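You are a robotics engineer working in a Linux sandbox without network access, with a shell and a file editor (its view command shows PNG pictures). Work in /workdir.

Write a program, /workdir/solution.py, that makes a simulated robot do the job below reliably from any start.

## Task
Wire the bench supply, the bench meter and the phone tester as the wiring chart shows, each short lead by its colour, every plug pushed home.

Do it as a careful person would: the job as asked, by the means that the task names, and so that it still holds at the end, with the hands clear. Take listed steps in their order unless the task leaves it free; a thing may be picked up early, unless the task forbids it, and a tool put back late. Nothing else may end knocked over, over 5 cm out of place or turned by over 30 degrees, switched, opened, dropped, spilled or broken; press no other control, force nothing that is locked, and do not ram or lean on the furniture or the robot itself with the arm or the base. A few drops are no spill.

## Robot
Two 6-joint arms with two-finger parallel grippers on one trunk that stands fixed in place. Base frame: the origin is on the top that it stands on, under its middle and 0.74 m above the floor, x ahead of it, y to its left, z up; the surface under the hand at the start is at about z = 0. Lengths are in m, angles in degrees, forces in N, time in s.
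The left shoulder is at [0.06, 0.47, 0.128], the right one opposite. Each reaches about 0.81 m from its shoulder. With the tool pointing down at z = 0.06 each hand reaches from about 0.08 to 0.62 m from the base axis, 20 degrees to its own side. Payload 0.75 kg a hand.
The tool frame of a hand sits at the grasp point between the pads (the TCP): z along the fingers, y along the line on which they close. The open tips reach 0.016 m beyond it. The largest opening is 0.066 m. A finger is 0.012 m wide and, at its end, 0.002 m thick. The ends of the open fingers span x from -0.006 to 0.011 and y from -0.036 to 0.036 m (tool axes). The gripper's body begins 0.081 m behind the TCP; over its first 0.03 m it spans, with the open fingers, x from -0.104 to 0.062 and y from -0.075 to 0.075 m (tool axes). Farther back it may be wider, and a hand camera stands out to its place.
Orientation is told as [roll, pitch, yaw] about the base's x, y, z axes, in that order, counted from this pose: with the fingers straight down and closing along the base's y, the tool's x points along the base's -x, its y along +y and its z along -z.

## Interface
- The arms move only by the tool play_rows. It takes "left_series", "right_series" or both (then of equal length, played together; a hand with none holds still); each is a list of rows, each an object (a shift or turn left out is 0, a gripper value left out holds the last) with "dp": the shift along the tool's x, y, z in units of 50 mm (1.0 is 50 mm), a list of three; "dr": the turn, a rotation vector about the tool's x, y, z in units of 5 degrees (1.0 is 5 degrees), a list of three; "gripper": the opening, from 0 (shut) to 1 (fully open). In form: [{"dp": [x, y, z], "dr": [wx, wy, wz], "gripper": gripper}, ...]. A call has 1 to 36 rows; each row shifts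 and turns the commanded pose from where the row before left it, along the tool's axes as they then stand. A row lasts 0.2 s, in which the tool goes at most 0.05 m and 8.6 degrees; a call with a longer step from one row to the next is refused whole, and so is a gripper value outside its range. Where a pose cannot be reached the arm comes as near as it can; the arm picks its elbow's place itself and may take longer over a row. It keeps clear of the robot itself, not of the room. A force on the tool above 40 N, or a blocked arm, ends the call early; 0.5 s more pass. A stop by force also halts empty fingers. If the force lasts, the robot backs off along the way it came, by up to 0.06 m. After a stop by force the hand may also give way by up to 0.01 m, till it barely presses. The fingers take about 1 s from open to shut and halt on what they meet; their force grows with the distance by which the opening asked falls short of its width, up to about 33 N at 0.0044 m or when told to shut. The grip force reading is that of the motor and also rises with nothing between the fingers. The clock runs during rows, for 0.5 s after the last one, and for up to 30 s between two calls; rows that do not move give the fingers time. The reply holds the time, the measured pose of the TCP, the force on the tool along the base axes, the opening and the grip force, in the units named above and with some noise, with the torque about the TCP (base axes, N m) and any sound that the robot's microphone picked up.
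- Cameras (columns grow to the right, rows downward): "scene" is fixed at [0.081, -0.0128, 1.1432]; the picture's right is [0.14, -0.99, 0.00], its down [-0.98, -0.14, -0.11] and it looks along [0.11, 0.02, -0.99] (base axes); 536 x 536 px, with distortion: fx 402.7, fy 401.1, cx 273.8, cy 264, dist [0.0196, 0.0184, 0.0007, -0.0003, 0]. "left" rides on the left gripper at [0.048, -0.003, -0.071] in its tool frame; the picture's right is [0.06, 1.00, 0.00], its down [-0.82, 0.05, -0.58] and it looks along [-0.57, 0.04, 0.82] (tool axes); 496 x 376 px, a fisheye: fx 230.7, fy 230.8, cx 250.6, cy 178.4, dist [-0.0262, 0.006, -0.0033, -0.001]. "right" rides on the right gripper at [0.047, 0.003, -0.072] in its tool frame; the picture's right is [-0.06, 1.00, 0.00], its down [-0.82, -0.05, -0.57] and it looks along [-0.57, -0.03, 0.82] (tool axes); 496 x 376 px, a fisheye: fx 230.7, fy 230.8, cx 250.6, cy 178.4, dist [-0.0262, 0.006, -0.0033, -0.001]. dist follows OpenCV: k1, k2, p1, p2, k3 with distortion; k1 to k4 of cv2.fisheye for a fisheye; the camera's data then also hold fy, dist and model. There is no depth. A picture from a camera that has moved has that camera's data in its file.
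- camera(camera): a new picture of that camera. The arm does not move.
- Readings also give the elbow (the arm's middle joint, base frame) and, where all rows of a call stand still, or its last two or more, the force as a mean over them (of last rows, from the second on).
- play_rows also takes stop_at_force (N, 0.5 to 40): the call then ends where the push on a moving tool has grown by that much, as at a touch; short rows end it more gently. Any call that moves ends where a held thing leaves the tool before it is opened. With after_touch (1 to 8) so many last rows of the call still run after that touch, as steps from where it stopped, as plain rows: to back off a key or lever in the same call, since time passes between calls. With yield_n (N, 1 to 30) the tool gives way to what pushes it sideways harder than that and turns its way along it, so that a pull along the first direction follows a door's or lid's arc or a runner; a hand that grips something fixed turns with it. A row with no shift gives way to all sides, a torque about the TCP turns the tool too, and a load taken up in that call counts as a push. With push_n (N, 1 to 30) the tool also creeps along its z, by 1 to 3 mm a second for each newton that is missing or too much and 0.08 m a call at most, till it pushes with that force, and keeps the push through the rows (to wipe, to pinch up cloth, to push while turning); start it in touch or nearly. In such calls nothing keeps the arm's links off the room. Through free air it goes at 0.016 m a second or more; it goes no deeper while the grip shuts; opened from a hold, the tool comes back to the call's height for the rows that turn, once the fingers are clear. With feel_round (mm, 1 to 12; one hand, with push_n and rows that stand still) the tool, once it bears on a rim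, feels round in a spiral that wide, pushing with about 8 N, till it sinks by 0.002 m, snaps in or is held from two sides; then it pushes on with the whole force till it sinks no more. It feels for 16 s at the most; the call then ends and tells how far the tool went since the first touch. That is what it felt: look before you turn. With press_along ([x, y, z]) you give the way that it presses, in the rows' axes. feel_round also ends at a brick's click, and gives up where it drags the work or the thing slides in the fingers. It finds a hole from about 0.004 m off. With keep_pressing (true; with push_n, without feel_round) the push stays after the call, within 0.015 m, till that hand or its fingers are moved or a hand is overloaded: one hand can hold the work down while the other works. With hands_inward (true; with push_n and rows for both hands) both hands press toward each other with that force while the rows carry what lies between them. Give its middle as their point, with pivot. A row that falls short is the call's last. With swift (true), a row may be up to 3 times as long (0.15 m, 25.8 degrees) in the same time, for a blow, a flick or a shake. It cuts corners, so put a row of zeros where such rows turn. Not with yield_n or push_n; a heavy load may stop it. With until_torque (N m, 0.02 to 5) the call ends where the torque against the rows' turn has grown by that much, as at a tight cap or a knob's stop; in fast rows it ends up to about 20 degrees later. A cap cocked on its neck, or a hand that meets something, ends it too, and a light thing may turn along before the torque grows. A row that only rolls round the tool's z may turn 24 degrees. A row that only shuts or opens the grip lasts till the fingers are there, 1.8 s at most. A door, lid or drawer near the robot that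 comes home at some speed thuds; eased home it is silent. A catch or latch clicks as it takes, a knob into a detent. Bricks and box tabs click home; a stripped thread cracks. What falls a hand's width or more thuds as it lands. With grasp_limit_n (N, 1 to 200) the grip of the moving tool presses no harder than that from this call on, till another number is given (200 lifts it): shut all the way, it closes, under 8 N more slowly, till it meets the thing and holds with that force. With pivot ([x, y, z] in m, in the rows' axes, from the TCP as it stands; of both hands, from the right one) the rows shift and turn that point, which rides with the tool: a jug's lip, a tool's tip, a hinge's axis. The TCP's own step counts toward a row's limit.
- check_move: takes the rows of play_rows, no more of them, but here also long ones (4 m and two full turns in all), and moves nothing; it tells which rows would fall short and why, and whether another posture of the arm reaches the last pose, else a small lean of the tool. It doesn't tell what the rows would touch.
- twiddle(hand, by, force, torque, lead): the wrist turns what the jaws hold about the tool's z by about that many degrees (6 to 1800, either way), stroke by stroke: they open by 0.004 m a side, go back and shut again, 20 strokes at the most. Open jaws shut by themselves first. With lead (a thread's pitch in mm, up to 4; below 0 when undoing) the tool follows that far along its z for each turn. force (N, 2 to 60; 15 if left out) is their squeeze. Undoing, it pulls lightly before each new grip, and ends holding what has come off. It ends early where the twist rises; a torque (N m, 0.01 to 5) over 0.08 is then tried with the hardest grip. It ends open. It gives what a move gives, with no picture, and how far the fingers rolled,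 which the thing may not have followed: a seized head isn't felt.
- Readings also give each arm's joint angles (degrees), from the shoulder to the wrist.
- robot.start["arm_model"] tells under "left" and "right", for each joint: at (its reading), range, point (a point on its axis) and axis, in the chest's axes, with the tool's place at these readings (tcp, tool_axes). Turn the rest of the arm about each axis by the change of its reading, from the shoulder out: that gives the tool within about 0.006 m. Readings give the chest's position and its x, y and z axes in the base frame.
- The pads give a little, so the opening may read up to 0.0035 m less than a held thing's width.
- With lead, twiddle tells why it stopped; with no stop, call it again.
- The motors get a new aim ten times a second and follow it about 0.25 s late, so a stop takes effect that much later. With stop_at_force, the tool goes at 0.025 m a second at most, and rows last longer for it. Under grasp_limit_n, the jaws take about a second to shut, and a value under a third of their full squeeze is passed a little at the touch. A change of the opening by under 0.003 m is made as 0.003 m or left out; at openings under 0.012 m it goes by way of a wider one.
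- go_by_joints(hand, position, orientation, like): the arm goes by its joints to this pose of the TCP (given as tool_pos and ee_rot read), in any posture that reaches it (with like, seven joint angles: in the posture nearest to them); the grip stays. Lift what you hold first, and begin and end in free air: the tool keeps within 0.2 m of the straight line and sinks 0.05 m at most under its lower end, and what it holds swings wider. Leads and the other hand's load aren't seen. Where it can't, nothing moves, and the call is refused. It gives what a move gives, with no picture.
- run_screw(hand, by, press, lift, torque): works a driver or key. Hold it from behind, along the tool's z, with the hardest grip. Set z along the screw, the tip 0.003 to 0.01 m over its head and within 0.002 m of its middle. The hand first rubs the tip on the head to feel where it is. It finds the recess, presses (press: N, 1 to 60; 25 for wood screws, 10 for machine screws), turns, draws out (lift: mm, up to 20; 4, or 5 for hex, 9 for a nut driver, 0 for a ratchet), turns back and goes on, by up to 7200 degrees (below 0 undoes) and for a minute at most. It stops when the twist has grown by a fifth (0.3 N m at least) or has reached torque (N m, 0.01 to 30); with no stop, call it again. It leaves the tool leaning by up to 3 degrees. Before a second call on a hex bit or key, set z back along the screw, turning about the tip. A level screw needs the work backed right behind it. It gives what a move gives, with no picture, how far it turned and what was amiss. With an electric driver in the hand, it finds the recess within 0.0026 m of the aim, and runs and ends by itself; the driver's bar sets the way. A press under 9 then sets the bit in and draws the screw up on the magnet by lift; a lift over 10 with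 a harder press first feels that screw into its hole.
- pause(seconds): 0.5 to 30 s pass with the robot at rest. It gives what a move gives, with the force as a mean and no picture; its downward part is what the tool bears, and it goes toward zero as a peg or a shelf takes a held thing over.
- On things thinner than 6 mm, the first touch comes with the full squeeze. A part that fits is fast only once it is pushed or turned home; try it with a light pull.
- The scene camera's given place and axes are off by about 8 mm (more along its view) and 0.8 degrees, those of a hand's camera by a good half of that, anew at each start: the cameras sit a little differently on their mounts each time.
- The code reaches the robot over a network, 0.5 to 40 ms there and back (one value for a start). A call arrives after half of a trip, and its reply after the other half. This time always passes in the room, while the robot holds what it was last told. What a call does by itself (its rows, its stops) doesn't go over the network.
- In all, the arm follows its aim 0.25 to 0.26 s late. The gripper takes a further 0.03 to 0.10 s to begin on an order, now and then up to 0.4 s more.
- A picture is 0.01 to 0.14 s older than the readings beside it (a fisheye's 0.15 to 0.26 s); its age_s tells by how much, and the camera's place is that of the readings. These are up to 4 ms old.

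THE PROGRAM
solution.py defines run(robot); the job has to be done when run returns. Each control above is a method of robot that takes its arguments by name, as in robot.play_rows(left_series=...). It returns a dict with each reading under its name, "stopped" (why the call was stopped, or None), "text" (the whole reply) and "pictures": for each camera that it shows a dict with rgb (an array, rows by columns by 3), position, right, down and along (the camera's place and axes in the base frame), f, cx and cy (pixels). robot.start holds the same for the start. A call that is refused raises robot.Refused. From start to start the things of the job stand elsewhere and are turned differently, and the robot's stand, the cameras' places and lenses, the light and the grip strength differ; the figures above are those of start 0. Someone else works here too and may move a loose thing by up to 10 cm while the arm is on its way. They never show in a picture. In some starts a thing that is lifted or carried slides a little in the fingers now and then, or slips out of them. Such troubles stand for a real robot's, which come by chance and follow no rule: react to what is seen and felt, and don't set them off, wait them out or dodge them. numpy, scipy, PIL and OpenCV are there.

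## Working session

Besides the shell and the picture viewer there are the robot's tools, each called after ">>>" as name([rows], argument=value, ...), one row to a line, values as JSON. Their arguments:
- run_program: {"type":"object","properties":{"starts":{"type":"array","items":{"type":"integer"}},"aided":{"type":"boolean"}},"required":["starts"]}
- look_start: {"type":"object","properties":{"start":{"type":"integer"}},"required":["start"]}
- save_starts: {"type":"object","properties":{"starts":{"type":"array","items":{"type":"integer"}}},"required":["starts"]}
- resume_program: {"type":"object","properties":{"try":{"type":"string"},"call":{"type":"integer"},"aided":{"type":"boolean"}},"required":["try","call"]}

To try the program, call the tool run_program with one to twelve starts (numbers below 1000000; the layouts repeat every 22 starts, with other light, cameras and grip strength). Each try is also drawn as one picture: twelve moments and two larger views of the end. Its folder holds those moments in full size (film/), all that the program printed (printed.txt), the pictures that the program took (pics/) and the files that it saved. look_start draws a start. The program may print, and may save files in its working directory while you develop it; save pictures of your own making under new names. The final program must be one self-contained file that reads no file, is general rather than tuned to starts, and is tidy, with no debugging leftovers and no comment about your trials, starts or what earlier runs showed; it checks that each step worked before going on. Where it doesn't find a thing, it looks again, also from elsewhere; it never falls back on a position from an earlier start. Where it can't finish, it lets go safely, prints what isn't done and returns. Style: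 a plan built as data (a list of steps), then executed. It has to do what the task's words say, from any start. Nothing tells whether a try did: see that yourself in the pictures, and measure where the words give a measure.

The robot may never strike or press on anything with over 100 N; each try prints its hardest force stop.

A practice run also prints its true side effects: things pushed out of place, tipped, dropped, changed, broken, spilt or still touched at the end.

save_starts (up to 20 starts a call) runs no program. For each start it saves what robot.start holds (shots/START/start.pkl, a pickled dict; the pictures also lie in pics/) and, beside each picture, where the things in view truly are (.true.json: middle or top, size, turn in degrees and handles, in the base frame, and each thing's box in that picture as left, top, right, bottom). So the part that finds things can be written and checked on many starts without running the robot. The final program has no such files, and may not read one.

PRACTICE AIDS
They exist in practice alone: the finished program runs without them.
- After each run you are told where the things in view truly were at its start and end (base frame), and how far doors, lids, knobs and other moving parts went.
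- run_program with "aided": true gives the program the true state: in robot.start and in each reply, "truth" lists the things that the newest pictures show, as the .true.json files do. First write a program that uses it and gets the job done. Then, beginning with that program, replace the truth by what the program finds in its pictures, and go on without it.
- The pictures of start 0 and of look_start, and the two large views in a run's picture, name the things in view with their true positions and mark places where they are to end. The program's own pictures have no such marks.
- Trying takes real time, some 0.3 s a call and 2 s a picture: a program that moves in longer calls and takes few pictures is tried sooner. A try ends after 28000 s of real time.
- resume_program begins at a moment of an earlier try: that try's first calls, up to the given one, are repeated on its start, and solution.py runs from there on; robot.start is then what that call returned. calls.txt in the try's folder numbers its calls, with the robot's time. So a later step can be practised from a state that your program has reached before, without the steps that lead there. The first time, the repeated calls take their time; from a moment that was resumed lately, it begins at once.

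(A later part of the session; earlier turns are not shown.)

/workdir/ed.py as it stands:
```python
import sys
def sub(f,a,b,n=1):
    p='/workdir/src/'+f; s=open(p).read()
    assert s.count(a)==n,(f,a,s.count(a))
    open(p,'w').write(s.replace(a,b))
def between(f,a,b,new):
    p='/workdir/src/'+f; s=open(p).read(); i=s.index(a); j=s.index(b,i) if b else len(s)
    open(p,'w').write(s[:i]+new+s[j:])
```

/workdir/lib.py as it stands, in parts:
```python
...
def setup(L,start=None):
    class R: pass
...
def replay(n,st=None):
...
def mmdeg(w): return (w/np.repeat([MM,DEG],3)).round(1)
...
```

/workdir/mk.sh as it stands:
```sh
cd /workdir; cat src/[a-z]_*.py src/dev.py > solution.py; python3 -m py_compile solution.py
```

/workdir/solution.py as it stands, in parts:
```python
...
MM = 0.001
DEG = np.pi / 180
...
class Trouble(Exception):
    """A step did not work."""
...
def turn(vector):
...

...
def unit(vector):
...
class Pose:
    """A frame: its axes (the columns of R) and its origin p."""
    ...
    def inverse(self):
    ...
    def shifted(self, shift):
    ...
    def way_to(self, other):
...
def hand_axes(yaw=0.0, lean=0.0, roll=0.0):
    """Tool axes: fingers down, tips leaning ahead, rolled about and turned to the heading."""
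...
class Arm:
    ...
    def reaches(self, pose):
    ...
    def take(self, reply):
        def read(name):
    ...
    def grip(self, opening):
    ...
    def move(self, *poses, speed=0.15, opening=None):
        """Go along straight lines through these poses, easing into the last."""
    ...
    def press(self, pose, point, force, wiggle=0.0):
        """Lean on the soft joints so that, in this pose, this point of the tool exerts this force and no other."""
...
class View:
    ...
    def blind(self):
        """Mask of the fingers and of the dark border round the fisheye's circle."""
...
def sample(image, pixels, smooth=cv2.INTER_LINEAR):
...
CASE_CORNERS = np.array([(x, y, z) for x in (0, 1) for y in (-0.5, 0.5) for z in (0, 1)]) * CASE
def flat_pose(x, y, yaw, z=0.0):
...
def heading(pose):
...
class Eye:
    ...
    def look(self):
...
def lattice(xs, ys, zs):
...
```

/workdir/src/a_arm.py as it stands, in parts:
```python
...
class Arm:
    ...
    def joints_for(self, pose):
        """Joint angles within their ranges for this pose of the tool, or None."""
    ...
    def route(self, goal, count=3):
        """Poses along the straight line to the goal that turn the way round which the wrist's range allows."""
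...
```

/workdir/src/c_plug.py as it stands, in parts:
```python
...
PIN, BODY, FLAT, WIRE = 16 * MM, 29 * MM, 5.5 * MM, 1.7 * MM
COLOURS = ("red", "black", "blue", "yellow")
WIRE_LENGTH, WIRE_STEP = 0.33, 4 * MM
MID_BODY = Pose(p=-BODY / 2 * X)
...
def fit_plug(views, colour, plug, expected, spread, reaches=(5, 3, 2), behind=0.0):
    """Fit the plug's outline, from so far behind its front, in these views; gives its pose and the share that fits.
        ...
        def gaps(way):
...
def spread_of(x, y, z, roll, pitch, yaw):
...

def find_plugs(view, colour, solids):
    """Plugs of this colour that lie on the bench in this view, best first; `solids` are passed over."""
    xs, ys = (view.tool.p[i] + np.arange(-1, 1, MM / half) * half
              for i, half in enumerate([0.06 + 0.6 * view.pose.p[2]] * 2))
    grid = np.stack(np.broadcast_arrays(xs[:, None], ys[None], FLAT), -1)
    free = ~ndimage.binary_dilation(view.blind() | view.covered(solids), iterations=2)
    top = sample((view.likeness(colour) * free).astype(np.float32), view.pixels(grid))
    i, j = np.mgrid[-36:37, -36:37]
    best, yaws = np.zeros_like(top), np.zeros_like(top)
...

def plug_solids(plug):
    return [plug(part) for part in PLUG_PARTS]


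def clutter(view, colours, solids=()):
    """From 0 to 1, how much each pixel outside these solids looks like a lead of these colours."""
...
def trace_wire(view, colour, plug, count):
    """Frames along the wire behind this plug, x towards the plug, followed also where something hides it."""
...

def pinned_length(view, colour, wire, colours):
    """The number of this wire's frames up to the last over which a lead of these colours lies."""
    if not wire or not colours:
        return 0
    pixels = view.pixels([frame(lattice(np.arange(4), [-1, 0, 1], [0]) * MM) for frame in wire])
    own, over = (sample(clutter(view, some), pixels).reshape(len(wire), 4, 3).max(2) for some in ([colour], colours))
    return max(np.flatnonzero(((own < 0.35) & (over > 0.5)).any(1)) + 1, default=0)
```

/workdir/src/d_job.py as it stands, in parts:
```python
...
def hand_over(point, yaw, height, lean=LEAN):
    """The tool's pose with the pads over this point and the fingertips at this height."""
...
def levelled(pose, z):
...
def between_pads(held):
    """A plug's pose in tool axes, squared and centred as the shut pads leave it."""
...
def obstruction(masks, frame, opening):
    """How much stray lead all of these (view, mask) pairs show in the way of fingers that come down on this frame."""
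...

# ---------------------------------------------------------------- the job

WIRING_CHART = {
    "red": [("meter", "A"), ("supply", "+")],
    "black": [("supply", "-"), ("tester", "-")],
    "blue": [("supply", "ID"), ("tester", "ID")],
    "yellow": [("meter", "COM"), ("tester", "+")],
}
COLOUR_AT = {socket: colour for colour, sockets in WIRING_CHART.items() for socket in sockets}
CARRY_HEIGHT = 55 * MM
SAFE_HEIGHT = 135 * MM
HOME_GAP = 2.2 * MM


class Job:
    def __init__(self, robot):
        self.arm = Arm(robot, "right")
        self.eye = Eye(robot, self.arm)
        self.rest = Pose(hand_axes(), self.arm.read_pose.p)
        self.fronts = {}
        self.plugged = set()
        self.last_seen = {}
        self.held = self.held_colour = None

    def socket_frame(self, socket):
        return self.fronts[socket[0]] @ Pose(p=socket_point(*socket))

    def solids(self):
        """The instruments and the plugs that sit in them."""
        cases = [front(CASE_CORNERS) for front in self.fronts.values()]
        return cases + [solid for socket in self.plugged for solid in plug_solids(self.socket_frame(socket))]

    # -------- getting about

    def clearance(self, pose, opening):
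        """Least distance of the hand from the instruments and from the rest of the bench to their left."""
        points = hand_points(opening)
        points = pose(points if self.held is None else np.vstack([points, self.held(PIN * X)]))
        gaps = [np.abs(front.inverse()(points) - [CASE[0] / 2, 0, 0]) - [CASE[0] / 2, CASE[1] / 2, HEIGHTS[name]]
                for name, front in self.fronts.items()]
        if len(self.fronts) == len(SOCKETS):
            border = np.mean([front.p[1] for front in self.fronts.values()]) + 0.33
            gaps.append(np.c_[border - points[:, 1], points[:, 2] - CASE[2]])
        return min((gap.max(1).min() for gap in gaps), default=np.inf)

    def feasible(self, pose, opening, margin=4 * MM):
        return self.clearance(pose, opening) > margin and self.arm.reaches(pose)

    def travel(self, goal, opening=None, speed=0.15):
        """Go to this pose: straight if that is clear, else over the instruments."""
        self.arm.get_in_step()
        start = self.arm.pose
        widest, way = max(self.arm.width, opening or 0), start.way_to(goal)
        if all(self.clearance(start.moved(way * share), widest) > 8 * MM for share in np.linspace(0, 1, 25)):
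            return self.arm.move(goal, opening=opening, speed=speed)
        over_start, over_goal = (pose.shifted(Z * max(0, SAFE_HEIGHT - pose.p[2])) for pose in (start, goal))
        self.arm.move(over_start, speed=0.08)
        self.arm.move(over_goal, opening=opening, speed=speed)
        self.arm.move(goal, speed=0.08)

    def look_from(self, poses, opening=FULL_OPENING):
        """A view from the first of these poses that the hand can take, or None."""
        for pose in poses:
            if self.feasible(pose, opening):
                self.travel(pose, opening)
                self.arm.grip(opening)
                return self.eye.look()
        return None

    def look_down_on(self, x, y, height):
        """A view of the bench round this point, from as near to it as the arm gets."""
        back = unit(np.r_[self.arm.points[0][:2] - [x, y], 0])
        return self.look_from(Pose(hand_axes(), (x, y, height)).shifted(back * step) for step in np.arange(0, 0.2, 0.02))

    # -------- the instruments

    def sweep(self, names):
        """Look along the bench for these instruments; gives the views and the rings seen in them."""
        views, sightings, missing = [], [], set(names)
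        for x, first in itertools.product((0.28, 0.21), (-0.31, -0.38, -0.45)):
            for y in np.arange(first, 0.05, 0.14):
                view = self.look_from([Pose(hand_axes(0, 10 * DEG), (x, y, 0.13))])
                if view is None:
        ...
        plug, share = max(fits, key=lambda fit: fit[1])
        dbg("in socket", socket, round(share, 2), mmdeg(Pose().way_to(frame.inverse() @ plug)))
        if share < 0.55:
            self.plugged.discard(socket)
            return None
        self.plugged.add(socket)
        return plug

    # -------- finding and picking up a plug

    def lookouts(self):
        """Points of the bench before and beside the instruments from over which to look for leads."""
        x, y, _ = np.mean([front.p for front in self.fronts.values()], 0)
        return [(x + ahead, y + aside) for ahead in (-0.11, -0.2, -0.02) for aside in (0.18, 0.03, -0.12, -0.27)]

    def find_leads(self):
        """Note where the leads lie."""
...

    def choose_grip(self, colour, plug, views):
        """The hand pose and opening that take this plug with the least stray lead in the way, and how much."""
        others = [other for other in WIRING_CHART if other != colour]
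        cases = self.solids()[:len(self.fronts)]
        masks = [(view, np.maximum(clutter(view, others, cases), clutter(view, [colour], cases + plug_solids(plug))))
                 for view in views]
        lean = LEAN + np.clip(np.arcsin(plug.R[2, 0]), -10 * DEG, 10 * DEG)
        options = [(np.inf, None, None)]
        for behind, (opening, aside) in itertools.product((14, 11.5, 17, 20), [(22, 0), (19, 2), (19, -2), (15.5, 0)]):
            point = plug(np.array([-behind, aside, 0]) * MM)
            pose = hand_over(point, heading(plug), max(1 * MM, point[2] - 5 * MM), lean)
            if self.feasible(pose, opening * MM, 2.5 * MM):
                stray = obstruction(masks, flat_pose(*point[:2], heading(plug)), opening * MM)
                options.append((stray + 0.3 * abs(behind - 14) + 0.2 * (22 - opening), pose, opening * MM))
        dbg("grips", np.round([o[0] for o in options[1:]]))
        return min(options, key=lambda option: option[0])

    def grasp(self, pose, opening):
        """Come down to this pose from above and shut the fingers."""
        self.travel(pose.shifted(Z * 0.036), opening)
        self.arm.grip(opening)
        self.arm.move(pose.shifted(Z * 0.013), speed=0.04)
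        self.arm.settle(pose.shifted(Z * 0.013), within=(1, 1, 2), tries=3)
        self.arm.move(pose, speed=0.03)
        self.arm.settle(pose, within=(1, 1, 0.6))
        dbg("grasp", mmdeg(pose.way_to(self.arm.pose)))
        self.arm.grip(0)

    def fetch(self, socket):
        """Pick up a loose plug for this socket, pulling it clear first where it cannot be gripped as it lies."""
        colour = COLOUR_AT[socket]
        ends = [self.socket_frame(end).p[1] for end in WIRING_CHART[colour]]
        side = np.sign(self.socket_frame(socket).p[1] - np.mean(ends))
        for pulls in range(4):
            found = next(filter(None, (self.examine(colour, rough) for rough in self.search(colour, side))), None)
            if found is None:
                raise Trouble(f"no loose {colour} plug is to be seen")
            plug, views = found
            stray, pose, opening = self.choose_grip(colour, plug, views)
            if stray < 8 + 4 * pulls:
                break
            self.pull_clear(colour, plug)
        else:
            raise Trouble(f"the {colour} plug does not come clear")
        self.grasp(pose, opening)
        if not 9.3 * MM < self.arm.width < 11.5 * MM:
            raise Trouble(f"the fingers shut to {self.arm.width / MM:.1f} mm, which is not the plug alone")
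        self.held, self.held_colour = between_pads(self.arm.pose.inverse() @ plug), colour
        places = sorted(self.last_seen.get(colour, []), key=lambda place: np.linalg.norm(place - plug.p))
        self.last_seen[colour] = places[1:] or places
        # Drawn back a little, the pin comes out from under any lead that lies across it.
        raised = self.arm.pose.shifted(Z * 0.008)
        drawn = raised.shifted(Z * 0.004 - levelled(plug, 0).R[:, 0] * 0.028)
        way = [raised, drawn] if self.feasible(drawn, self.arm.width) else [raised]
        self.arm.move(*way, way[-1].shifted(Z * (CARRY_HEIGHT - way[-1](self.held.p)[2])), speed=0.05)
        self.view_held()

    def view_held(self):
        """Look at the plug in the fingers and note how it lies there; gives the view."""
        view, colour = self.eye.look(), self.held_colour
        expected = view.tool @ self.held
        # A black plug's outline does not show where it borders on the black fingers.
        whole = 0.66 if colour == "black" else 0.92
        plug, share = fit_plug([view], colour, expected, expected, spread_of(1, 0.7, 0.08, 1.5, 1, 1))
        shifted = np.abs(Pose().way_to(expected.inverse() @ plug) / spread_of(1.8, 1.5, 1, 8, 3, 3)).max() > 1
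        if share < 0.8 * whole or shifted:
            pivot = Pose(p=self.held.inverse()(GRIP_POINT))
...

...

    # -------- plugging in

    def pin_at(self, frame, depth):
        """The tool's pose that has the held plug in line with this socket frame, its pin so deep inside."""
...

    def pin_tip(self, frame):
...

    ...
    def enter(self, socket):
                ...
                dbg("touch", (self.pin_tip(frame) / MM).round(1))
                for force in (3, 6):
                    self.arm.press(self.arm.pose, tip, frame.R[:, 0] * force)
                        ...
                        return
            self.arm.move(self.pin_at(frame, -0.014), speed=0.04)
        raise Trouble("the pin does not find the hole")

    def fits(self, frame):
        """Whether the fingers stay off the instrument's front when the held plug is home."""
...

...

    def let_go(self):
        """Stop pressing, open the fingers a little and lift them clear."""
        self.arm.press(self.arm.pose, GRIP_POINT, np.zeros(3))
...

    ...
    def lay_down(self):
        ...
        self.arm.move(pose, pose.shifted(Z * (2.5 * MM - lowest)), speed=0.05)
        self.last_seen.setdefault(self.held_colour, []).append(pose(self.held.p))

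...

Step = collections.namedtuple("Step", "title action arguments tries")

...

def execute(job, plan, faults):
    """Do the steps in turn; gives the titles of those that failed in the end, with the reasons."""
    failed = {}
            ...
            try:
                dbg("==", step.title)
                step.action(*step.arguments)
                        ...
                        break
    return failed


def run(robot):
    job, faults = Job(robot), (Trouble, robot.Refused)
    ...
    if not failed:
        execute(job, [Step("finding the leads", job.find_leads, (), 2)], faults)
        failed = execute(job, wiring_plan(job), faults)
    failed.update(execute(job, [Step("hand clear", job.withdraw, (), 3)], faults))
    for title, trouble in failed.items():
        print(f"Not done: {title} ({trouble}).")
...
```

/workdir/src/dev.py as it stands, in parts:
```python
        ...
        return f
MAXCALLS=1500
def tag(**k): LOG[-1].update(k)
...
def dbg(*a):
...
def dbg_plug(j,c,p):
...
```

View /workdir/v/o.png

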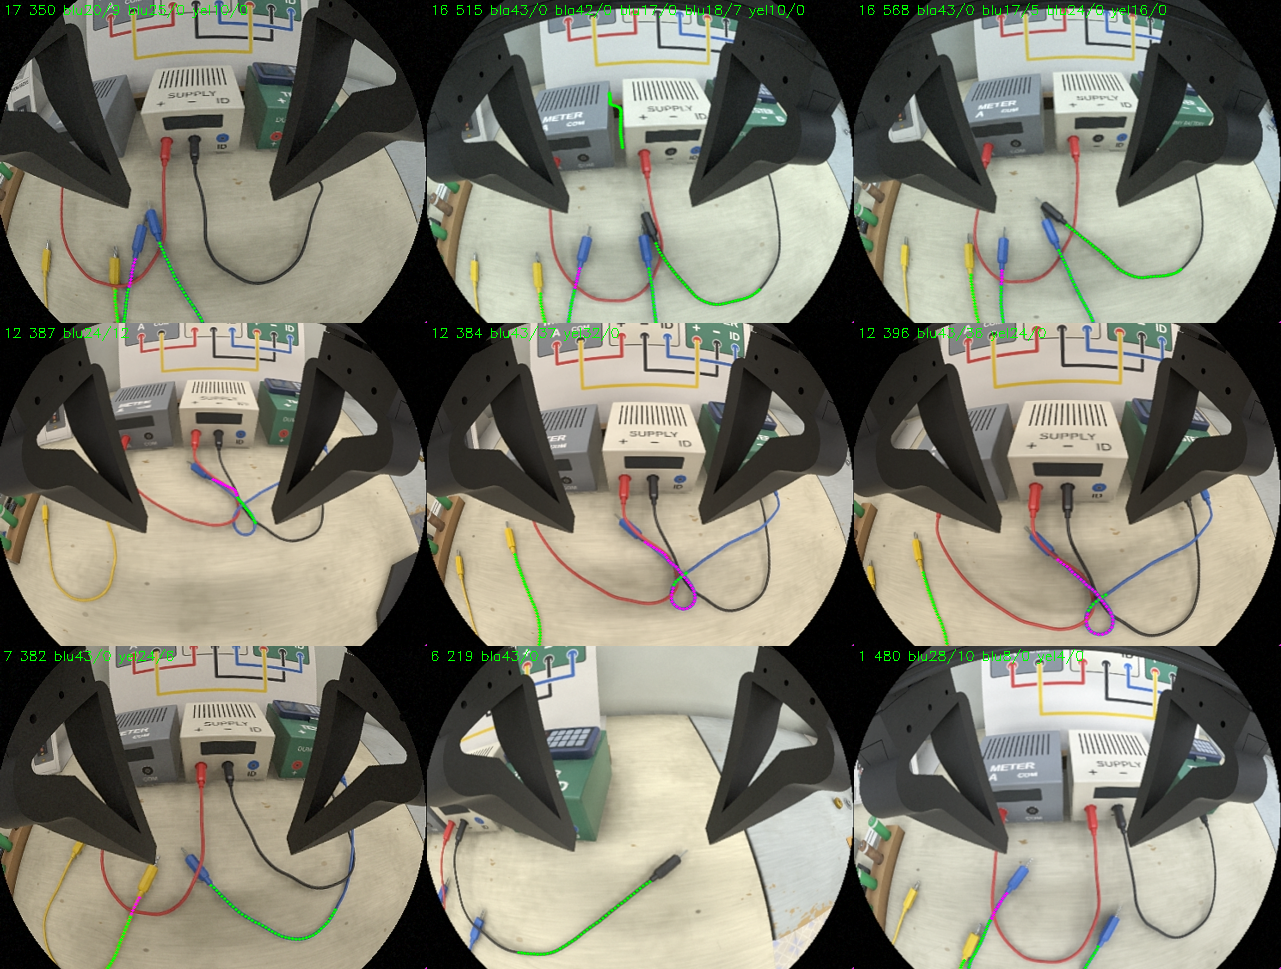

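```bash
cd /workdir && cat > /tmp/e4.py <<'EOF'
import sys,re; sys.path.insert(0,'/workdir')
from ed import *
sub('c_plug.py','WIRE_LENGTH, WIRE_STEP = 0.33','WIRE_LENGTH, WIRE_STEP = 0.34')
between('c_plug.py','def pinned_length(',None,'''def crossings(view, colour, wire, colours):
    """The numbers of this wire's frames over which a lead of these colours lies."""
    if not wire or not colours:
        return []
    pixels = view.pixels([frame(lattice(np.arange(4), [-1, 0, 1], [0]) * MM) for frame in wire])
    own, over = (sample(clutter(view, some), pixels).reshape(len(wire), 4, 3).max(2) for some in ([colour], colours))
    return np.flatnonzero(((own < 0.35) & (over > 0.5)).any(1)).tolist()
''')
between('c_plug.py','def find_plugs(','def plug_solids(','''def mid_body(plug):
    return plug(MID_BODY.p)


def find_plugs(view, colour, solids, least=0.5):
    """Plugs of this colour that lie on the bench in this view, best first; `solids` are passed over."""
    half = 0.06 + 0.6 * view.pose.p[2]
    xs, ys = (centre + np.arange(-half, half, MM) for centre in view.tool.p[:2])
    grid = np.stack(np.broadcast_arrays(xs[:, None], ys[None], FLAT), -1)
    top = sample(clutter(view, [colour], solids), view.pixels(grid))
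    i, j = np.mgrid[-36:37, -36:37]
    best, yaws = np.zeros_like(top), np.zeros_like(top)
    for yaw in np.arange(-180, 180, 10) * DEG:
        ahead, aside = i * np.cos(yaw) + j * np.sin(yaw), np.abs(j * np.cos(yaw) - i * np.sin(yaw))
        zones = [(0.8, (np.abs(ahead) < 13.5) & (aside < 5)), (0.2, (np.abs(ahead + 25) < 9) & (aside < 2)),
                 (-0.6, (np.abs(ahead) < 18) & (np.abs(aside - 10) < 2)), (-0.3, (np.abs(ahead - 22) < 4) & (aside < 6))]
        score = cv2.filter2D(top, -1, sum(weight * zone / zone.sum() for weight, zone in zones).astype(np.float32))
        yaws[score > best] = yaw
        best = np.maximum(best, score)
    plugs = []
    for _ in range(6):
        i, j = np.unravel_index(best.argmax(), best.shape)
        if best[i, j] < least:
            break
        fits = []
        for yaw in (yaws[i, j], yaws[i, j] + np.pi):
            guess = flat_pose(xs[i], ys[j], yaw, FLAT) @ MID_BODY.inverse()
            fits.append(fit_plug([view], colour, guess, guess, spread_of(5, 5, 0.5, 1, 1, 10)))
        plug, share = fits[1] if fits[1][1] > fits[0][1] + 0.08 else fits[0]
        if share > least:
            plugs.append((share + best[i, j], plug))
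        best[np.hypot(xs[:, None] - xs[i], ys[None] - ys[j]) < 14 * MM] = 0
    return distinct(plug for _, plug in sorted(plugs, key=lambda entry: -entry[0]))


def distinct(plugs):
    """These plugs without those that lie on the body or sleeve of an earlier one."""
    kept = []
    for plug in plugs:
        apart = [np.abs(other.inverse()(mid_body(plug)) + 0.6 * BODY * X) for other in kept]
        if all(along > BODY or aside > 1.6 * FLAT for along, aside, _ in apart):
            kept.append(plug)
    return kept


''')
J='d_job.py'
sub(J,'CARRY_HEIGHT = 55 * MM','CARRY_HEIGHT = 65 * MM')
sub(J,'''

# ---------------------------------------------------------------- the job
''','''

def depth_in(area, point):
    """How far this point of the bench lies inside this convex area; negative outside."""
    return cv2.pointPolygonTest(area, (float(point[0]), float(point[1])), True)


# ---------------------------------------------------------------- the job
''')
sub(J,'''HOME_GAP = 2.2 * MM
''','''HOME_GAP = 2.2 * MM
WIRE_SQUEEZE = 4

# A loose end as one view shows it: its plug, frames along its wire, and those over which plugged leads lie.
End = collections.namedtuple("End", "colour view plug wire crossings")
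''')
between(J,'    def solids(self):','    # -------- getting about','''    def cases(self):
        """The instruments, with the dark gaps between them."""
        return [front(CASE_CORNERS * [1, 1.25, 1]) for front in self.fronts.values()]

    def solids(self):
        """The instruments and the plugs that sit in them."""
        return self.cases() + [solid for socket in self.plugged for solid in plug_solids(self.socket_frame(socket))]

    def row_middle(self):
        return np.mean([front.p for front in self.fronts.values()], 0)

    def loose(self, colour):
        return len(set(WIRING_CHART[colour]) - self.plugged)

''')
sub(J,'''            border = np.mean([front.p[1] for front in self.fronts.values()]) + 0.33
            gaps.append(np.c_[border - points[:, 1]''','''            gaps.append(np.c_[self.row_middle()[1] + 0.33 - points[:, 1]''')
sub(J,'and self.arm.reaches(pose)','and self.arm.joints_for(pose) is not None')
between(J,'        start = self.arm.pose\n        widest','    def look_from','''        widest = max(self.arm.width, opening or 0)
        if all(self.clearance(pose, widest) > 8 * MM for pose in self.arm.route(goal, 25)):
            return self.arm.move(*self.arm.route(goal), opening=opening, speed=speed)
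        over_start, over_goal = (pose.shifted(Z * max(0, SAFE_HEIGHT - pose.p[2])) for pose in (self.arm.pose, goal))
        self.arm.move(over_start, speed=0.08)
        self.arm.move(*self.arm.route(over_goal), opening=opening, speed=speed)
        self.arm.move(goal, speed=0.08)

''')
between(J,'    def look_down_on(','    # -------- the instruments','''    def look_down_on(self, point, height, yaw=0.0):
        """A view of the bench round this point, from as near to it as the arm gets."""
        back = unit((self.arm.points[0] - point) * [1, 1, 0])
        return self.look_from(Pose(hand_axes(angle), (*point[:2], height)).shifted(back * step)
                              for step in (0, *np.outer(np.arange(0.02, 0.2, 0.02), [1, -1]).flat) for angle in (yaw, 0))

''')
between(J,'    # -------- finding and picking up a plug','    def choose_grip(','''    # -------- finding loose plugs

    def search(self, colour, least=0.5):
        """Yield the loose plugs of this colour view by view, from where they were last seen outwards."""
        middle = self.row_middle()
        spots = list(middle + lattice([-0.13, -0.22, -0.04], [0.03, -0.12, 0.18, -0.27], [0]))
        if self.last_seen[colour]:
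            last = np.mean(self.last_seen[colour], 0) - 0.02 * X
            spots = [last] + sorted(spots, key=lambda spot: np.linalg.norm(spot - last))
        for spot in spots:
            view = self.look_down_on(spot, 0.155)
            plugs = find_plugs(view, colour, self.solids(), least) if view else []
            plugs = [plug for plug in plugs if abs(mid_body(plug)[1] - middle[1]) < 0.365]
            dbg("search", colour, [(p.p[:2].round(3).tolist(), round(heading(p) / DEG)) for p in plugs])
            yield plugs

    def follow_wire(self, colour, plug):
        """View the wire behind what looks like a plug; gives that loose end, or None if there is no wire."""
        view = self.look_down_on(plug(-0.09 * X), 0.16, heading(plug))
        wire = trace_wire(view, colour, plug, 38) if view else []
        over = crossings(view, colour, wire, [other for other in COLOURS if not self.loose(other)])
        dbg("wire", colour, len(wire), over, dbg_plug(self, colour, plug))
        return End(colour, view, plug, wire, over) if len(wire) > 10 else None

    def loose_ends(self, colour):
        """The loose ends of this lead; where no whole plug shows, what most looks like one."""
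        tried, ends = [], []
        for least in (0.5, 0.3):
            for plugs in self.search(colour, least):
                for plug in distinct(tried + plugs)[len(tried):][:3]:
                    tried.append(plug)
                    ends += filter(None, [self.follow_wire(colour, plug)])
                    self.last_seen[colour] = [mid_body(end.plug) for end in ends]
                    if len(ends) == self.loose(colour):
                        return ends
            if ends:
                return ends
        raise Trouble(f"no loose {colour} plug is to be seen")

    def find_leads(self):
        """Note where the leads lie."""
        found = {colour: [] for colour in COLOURS}
        for spot in self.row_middle() + lattice([-0.12, -0.2], [0.18, 0.03, -0.12, -0.27], [0]):
            view = self.look_down_on(spot, 0.17)
            for colour in COLOURS if view else []:
                found[colour] = distinct(found[colour] + find_plugs(view, colour, self.solids(), 0.6))
            if all(len(plugs) >= 2 for plugs in found.values()):
                break
        self.last_seen = {colour: [mid_body(plug) for plug in plugs[:2]] for colour, plugs in found.items()}
        dbg("leads", {c: np.round(p, 3)[..., :2].tolist() for c, p in self.last_seen.items()})

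    def examine(self, colour, rough):
        """View a plug closely from two sides; gives its pose and the views, or None if it does not show well."""
        middle, yaw = mid_body(rough), heading(rough)
        outward = np.arctan2(*(middle - self.arm.points[0])[1::-1])
        swing = 35 * DEG * np.sign(np.sin(outward - yaw))
        first = self.look_from(hand_over(middle, angle, height) for height in (0.07, 0.105)
                               for angle in (yaw + swing, yaw - swing, outward))
        plugs = find_plugs(first, colour, self.solids()) if first else []
        plugs = [plug for plug in plugs if np.linalg.norm(plug.p - rough.p) < 0.015 and np.cos(heading(plug) - yaw) > 0.8]
        if not plugs:
            return None
        plug = plugs[0]
        second = self.look_from((hand_over(mid_body(plug), heading(plug), height) for height in (0.04, 0.06)), 0.026)
        views = [first, second] if second else [first]
        plug, share = fit_plug(views, colour, plug, levelled(plug, FLAT), spread_of(5, 5, 2, 10, 4, 10), (8, 5, 3, 2))
        dbg("examine", colour, len(views), round(share, 2), mmdeg(Pose().way_to(plug)), dbg_plug(self, colour, plug))
        return (plug, views) if share > 0.6 else None

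    # -------- sorting the leads out

    def clear_way(self, colour):
        """Move the other loose leads' plugs off the stretch of bench that this lead is to cross and cover."""
        corners = [end.plug(lattice([0.02, -0.16], [-0.015, 0.015], [0])) for end in self.loose_ends(colour)]
        corners += [self.socket_frame(socket).p + lattice([0.02, -0.17], [-0.02, 0.02], [0]) for socket in WIRING_CHART[colour]]
        way = cv2.convexHull(np.vstack(corners)[:, :2].astype(np.float32))
        for other in reversed(COLOURS):
            near = [depth_in(way, place) > -0.03 for place in self.last_seen[other]]
            if other != colour and self.loose(other) == 2 and (any(near) or len(near) < 2):
                self.move_off(other, way)

    def move_off(self, colour, way):
        """Move this lead's plugs out of this area, both to the same side."""
        for _ in range(4):
            ends = self.loose_ends(colour)
            inside = [end for end in ends if depth_in(way, mid_body(end.plug)) > 0]
            if not inside:
                return
            end = min(inside, key=lambda end: depth_in(way, mid_body(end.plug)))
            outermost = min(self.last_seen[colour], key=lambda place: depth_in(way, place))
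            park = min((spot for spot in self.spots() if depth_in(way, spot) < -0.04), default=outermost,
                       key=lambda spot: np.linalg.norm(spot - outermost))
            side = np.sign(mid_body(end.plug)[1] - np.mean(self.last_seen[colour], 0)[1])
            self.pull_clear(end, park + 0.035 * side * Y, way)

    def unpin(self, colour):
        """Pull this lead's plugs out from under leads that are plugged in; gives its loose ends."""
        for _ in range(4):
            ends = self.loose_ends(colour)
            pinned = [end for end in ends if end.crossings and end.crossings[0] < 30]
            if not pinned:
                return ends
            self.pull_clear(pinned[0])
        raise Trouble(f"the {colour} lead does not come out from under the others")

    def pull_clear(self, end, wish=None, way=None):
        """Lift a loose end by its wire and lay its plug on a free spot: near the wished one and off this area."""
        masks = [(end.view, clutter(end.view, set(COLOURS) - {end.colour}, self.cases()))]
        opening, grips = 15 * MM, []
        for (number, frame), flip in itertools.product(list(enumerate(end.wire))[4:-2], (0, np.pi)):
            frame = flat_pose(*frame.p[:2], np.arctan2(*(end.wire[number - 2].p - end.wire[number + 2].p)[1::-1]))
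            if self.feasible(hand_over(frame.p, heading(frame) + flip, 0, 0), opening):
                beyond = sum(crossing > number - 4 for crossing in end.crossings[:1] + end.crossings[-1:])
                luck = self.dice.uniform(0, 3)
                grips.append((obstruction(masks, frame, opening) + number + 40 * beyond + flip + luck, number, flip, frame))
        if not grips:
            raise Trouble(f"the {end.colour} lead cannot be gripped where it lies")
        cost, number, flip, frame = min(grips, key=lambda grip: grip[0])
        length = number * WIRE_STEP
        spot, goal = self.free_spot(end, frame.p if wish is None else wish, way, length, flip)
        pose = hand_over(frame.p, heading(frame) + flip, 0, 0)
        dbg("pull", end.colour, round(cost), number, flip > 0, mid_body(end.plug).round(3), "wish", wish, "to", spot.p.round(3), round(heading(spot) / DEG))
        # The light grip lets a snagged wire slide through before an instrument is dragged along.
        self.grasp(pose, opening, WIRE_SQUEEZE)
        dbg("width", self.arm.width)
        if not 1 * MM < self.arm.width < 5 * MM:
            raise Trouble(f"the fingers did not get the {end.colour} wire alone")
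        self.note_moved(end.colour, mid_body(end.plug), [spot.p])
        drawn = pose.shifted(Z * 0.012 - frame.R[:, 0] * 0.045)
        path = [pose.shifted(Z * 0.008)] + [drawn] * self.feasible(drawn, opening)
        self.arm.move(*path, path[-1].shifted(Z * (0.04 + length)), speed=0.05)
        ahead = spot.R[:, 0] * length
        self.travel(goal.shifted(ahead + Z * (0.05 + length)), speed=0.07)
        self.arm.move(goal.shifted(0.35 * ahead + Z * (0.025 + 0.6 * length)), goal.shifted(Z * 0.004), speed=0.05)
        self.let_go()

    def note_moved(self, colour, old, new):
        self.last_seen[colour] = sorted(self.last_seen[colour], key=lambda place: np.linalg.norm(place - old))[1:] + new

    def spots(self):
        """Points before the instruments on which a plug may be laid."""
        return self.row_middle() + lattice(np.arange(-0.23, -0.08, 0.012), np.arange(-0.31, 0.29, 0.012), [0])

    def free_spot(self, end, wish, way, length, flip):
        """A frame on free bench for this end's plug, and the hand's pose that holds so much wire straight behind it."""
        view = self.look_down_on(wish - 0.02 * X, 0.16) or end.view
        mask = np.maximum(clutter(view, COLOURS, plug_solids(end.plug)), 0.03 * view.blind()).astype(np.float32)
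        anchors = [self.socket_frame(socket).p for socket in WIRING_CHART[end.colour] if socket in self.plugged]
        points = [point for point in self.spots() if way is None or depth_in(way, point) < -0.018]
        points = sorted(points, key=lambda point: np.linalg.norm(point - wish))[:150]
        round_plug, options = lattice(np.arange(-22, 31, 2), np.arange(-22, 23, 2), [2, 14]) * MM, []
        for point, yaw in itertools.product(points, np.array([0, 35, -35, 70, -70]) * DEG):
            spot = flat_pose(*point[:2], yaw)
            stray = (0.03 + sample(mask - 0.03, view.pixels(spot(round_plug))[None])).mean()
            options.append((np.sqrt(max(stray, 0)) + 3 * np.linalg.norm(point - wish) + 0.08 * abs(yaw), spot))
        for _, spot in sorted(options, key=lambda option: option[0]):
            goal = hand_over(spot(-(0.022 + length) * X), heading(spot) + flip, 0, 0)
            if self.feasible(goal, 0.022) and self.feasible(hand_over(spot.p, heading(spot), 0), 0.03):
                if goal.p[0] > 0.1 and all(np.linalg.norm(goal.p - anchor) < WIRE_LENGTH - length for anchor in anchors):
                    return spot, goal
        raise Trouble(f"there is no free spot for the {end.colour} plug")

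    # -------- picking a plug up

''')
sub(J,'''        others = [other for other in WIRING_CHART if other != colour]
        cases = self.solids()[:len(self.fronts)]
''','''        others, cases = set(COLOURS) - {colour}, self.cases()
''')
sub(J,'def grasp(self, pose, opening):','def grasp(self, pose, opening, squeeze=200):')
sub(J,'        self.arm.grip(0)\n','        self.arm.grip(0, squeeze)\n')
between(J,'        for pulls in range(4):','        self.grasp(pose, opening)\n        if not 9.3','''        for pulls in range(4):
            end = max(self.unpin(colour), key=lambda end: side * mid_body(end.plug)[1])
            plug, views = self.examine(colour, end.plug) or (None, None)
            stray, pose, opening = self.choose_grip(colour, plug, views) if plug else (np.inf, None, None)
            if stray < 8 + 4 * pulls:
                break
            self.pull_clear(end)
        else:
            raise Trouble(f"the {colour} plug does not come clear")
''')
between(J,'        self.held, self.held_colour = between_pads(self.arm.pose.inverse() @ plug), colour\n        places','        # Drawn back','''        self.hold(colour, plug)
        self.note_moved(colour, mid_body(plug), [])
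''')
between(J,'        if not 9.3 * MM < self.arm.width < 11.5 * MM:\n            raise Trouble(f"the fingers shut','        self.hold(','')
between(J,'    def view_held(','    # -------- plugging in','''    def hold(self, colour, plug):
        """Check that the fingers have shut on this plug alone, and note how it lies in them."""
        if not 9.3 * MM < self.arm.width < 11.5 * MM:
            raise Trouble(f"the fingers shut to {self.arm.width / MM:.1f} mm, which is not the plug alone")
        self.held = self.gripped = between_pads(self.arm.pose.inverse() @ plug)
        self.held_colour = colour

    def view_held(self):
        """Look at the plug in the fingers and note how it lies there; gives the view."""
        view, colour = self.eye.look(), self.held_colour
        expected = view.tool @ self.gripped
        guesses = [expected @ MID_BODY @ Pose(turn(Y * pitch * DEG)) @ MID_BODY.inverse() for pitch in (0, -12, 12)]
        plug, share = max((fit_plug([view], colour, guess, expected, spread_of(2, 0.7, 0.15, 1.5, 10, 1), (8, 5, 3, 2))
                           for guess in guesses), key=lambda fit: fit[1])
        slide = Pose().way_to(expected.inverse() @ plug)
        dbg("held", round(share, 2), mmdeg(slide), dbg_plug(self, colour, plug))
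        # A black plug's outline does not show where it borders on the black fingers.
        if share < (0.42 if colour == "black" else 0.6) or self.arm.width < 9 * MM:
            raise Trouble(f"the {colour} plug is not seen in the fingers as it was gripped")
        self.held = view.tool.inverse() @ plug
        if abs(slide[0]) > 2.5 * MM or abs(slide[4]) > 5.5 * DEG:
            raise Trouble(f"the {colour} plug has slid in the fingers")
        return view

''')
between(J,'''                for force in (3, 6):''','''            self.arm.move(self.pin_at(frame, -0.014)''','''                if self.feel_in(frame):
                    return
''')
sub(J,'''    def fits(self, frame):''','''    def feel_in(self, frame):
        """Press the pin on, harder only while it is deeper than the flat of the socket allows; tells if it went in."""
        for force, wiggle, needed in [(3, 0, -9), (6, 0, 1.6), (8, 2, 1.9), (10, 3, 2.1), (12, 3, 9)]:
            self.arm.press(self.arm.pose, self.held(PIN * X), frame.R[:, 0] * force, wiggle * DEG)
            depth = self.pin_tip(frame)[0] / MM
            dbg("try", force, (self.pin_tip(frame) / MM).round(1))
            if depth > 2.5 + 0.04 * force:
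                return True
            if depth < needed:
                return False

    def fits(self, frame):''')
between(J,'''        if not 9.3 * MM < self.arm.width < 11.5 * MM:
            raise Trouble("the fingers missed''','''
    def let_go''','''        self.hold(colour, plug)
''')
sub(J,'self.last_seen.setdefault(self.held_colour, []).append','self.last_seen[self.held_colour].append')
sub(J,'''        self.last_seen = {}
        self.held = self.held_colour = None
''','''        self.last_seen = {colour: [] for colour in COLOURS}
        self.held = self.gripped = self.held_colour = None
        self.dice = np.random.default_rng(0)
''')
between(J,'Step = collections','def execute','''# A step with no goal only makes the later ones easier.
Step = collections.namedtuple("Step", "goal action arguments tries")


def wiring_plan(job):
    """For each lead: clear its way, then plug in the end towards which it travels and the other; then check all."""
    def plug_in(socket):
        return Step(f"{COLOUR_AT[socket]} plug home in {' '.join(socket)}", job.connect, (socket,), 6)

    plan = []
    for colour, sockets in WIRING_CHART.items():
        lies_at = np.mean(job.last_seen[colour] or [job.row_middle()], 0)[1]
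        plan.append(Step(None, job.clear_way, (colour,), 3))
        plan += map(plug_in, sorted(sockets, key=lambda socket: -abs(job.socket_frame(socket).p[1] - lies_at)))
    return plan + [plug_in(socket) for socket in sorted(COLOUR_AT)]


''')
s=open('/workdir/src/d_job.py').read()
s=s.replace('dbg("==", step.title)','dbg("==", step.goal or step.arguments)').replace('step.title','step.goal').replace('gives the titles of those that failed in the end','gives the goals that were not reached in the end')
s=s.replace('''    return failed


def run''','''    failed.pop(None, None)
    return failed


def run''').replace('Step("finding the leads", ','Step(None, ').replace('for title, trouble','for goal, trouble').replace('{title}','{goal}')
open('/workdir/src/d_job.py','w').write(s)
EOF
python3 /tmp/e4.py && sed -i 's/^MAXCALLS=1500/MAXCALLS=1700/' src/dev.py && sh mk.sh && python3 -m pyflakes solution.py 2>&1 | head; cat > t35.py <<'EOF'
from lib import *
L,V,T=replay(12,16); arm,eye,_=setup(L[:2])
bad=0
for i in range(3,len(L),7):
    if 'clock' in L[i]['r']:
        arm.take(L[i]['r']); q=arm.joints_for(arm.pose)
        if q is None or np.abs(q-arm.q).max()>1e-3: bad+=1; print(i,q,arm.q)
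print(bad)
arm.take(L[395]['r']); print([ (arm.joints_for(p)/DEG).round() for p in arm.route(Pose(hand_axes(),(.3,-.1,.15)))])
for y in (.1,0,-.1,-.3,-.4,-.47): print(y,[int(arm.joints_for(hand_over(np.array([x,y,0]),0,0,0)) is not None) for x in np.arange(.08,.42,.03)],[int(arm.joints_for(Pose(hand_axes(),(x,y,.16))) is not None) for x in np.arange(.08,.42,.03)])
EOF
python3 t35.py
```

```text
python3.13: No module named pyflakes
0
[array([ 53.,  25.,  84.,   4.,  83., -80.]), array([ 55.,  21.,  83.,   2.,  82., -12.]), array([57., 17., 82.,  0., 81., 57.])]
0.1 [1, 1, 1, 1, 1, 0, 0, 0, 0, 0, 0, 0] [0, 0, 0, 0, 0, 0, 0, 0, 0, 0, 0, 0]
0 [1, 1, 1, 1, 1, 1, 1, 1, 1, 1, 1, 1] [1, 1, 1, 1, 1, 1, 1, 1, 1, 1, 0, 0]
-0.1 [1, 1, 1, 1, 1, 1, 1, 1, 1, 1, 1, 1] [1, 1, 1, 1, 1, 1, 1, 1, 1, 1, 1, 1]
-0.3 [1, 1, 1, 1, 1, 1, 1, 1, 1, 1, 1, 1] [1, 1, 1, 1, 1, 1, 1, 1, 1, 1, 1, 1]
-0.4 [1, 1, 1, 1, 1, 1, 1, 1, 1, 1, 1, 1] [1, 1, 1, 1, 1, 1, 1, 1, 1, 1, 1, 1]
-0.47 [0, 0, 1, 1, 1, 1, 1, 1, 1, 1, 1, 1] [1, 1, 1, 1, 1, 1, 1, 1, 1, 1, 1, 1]
```

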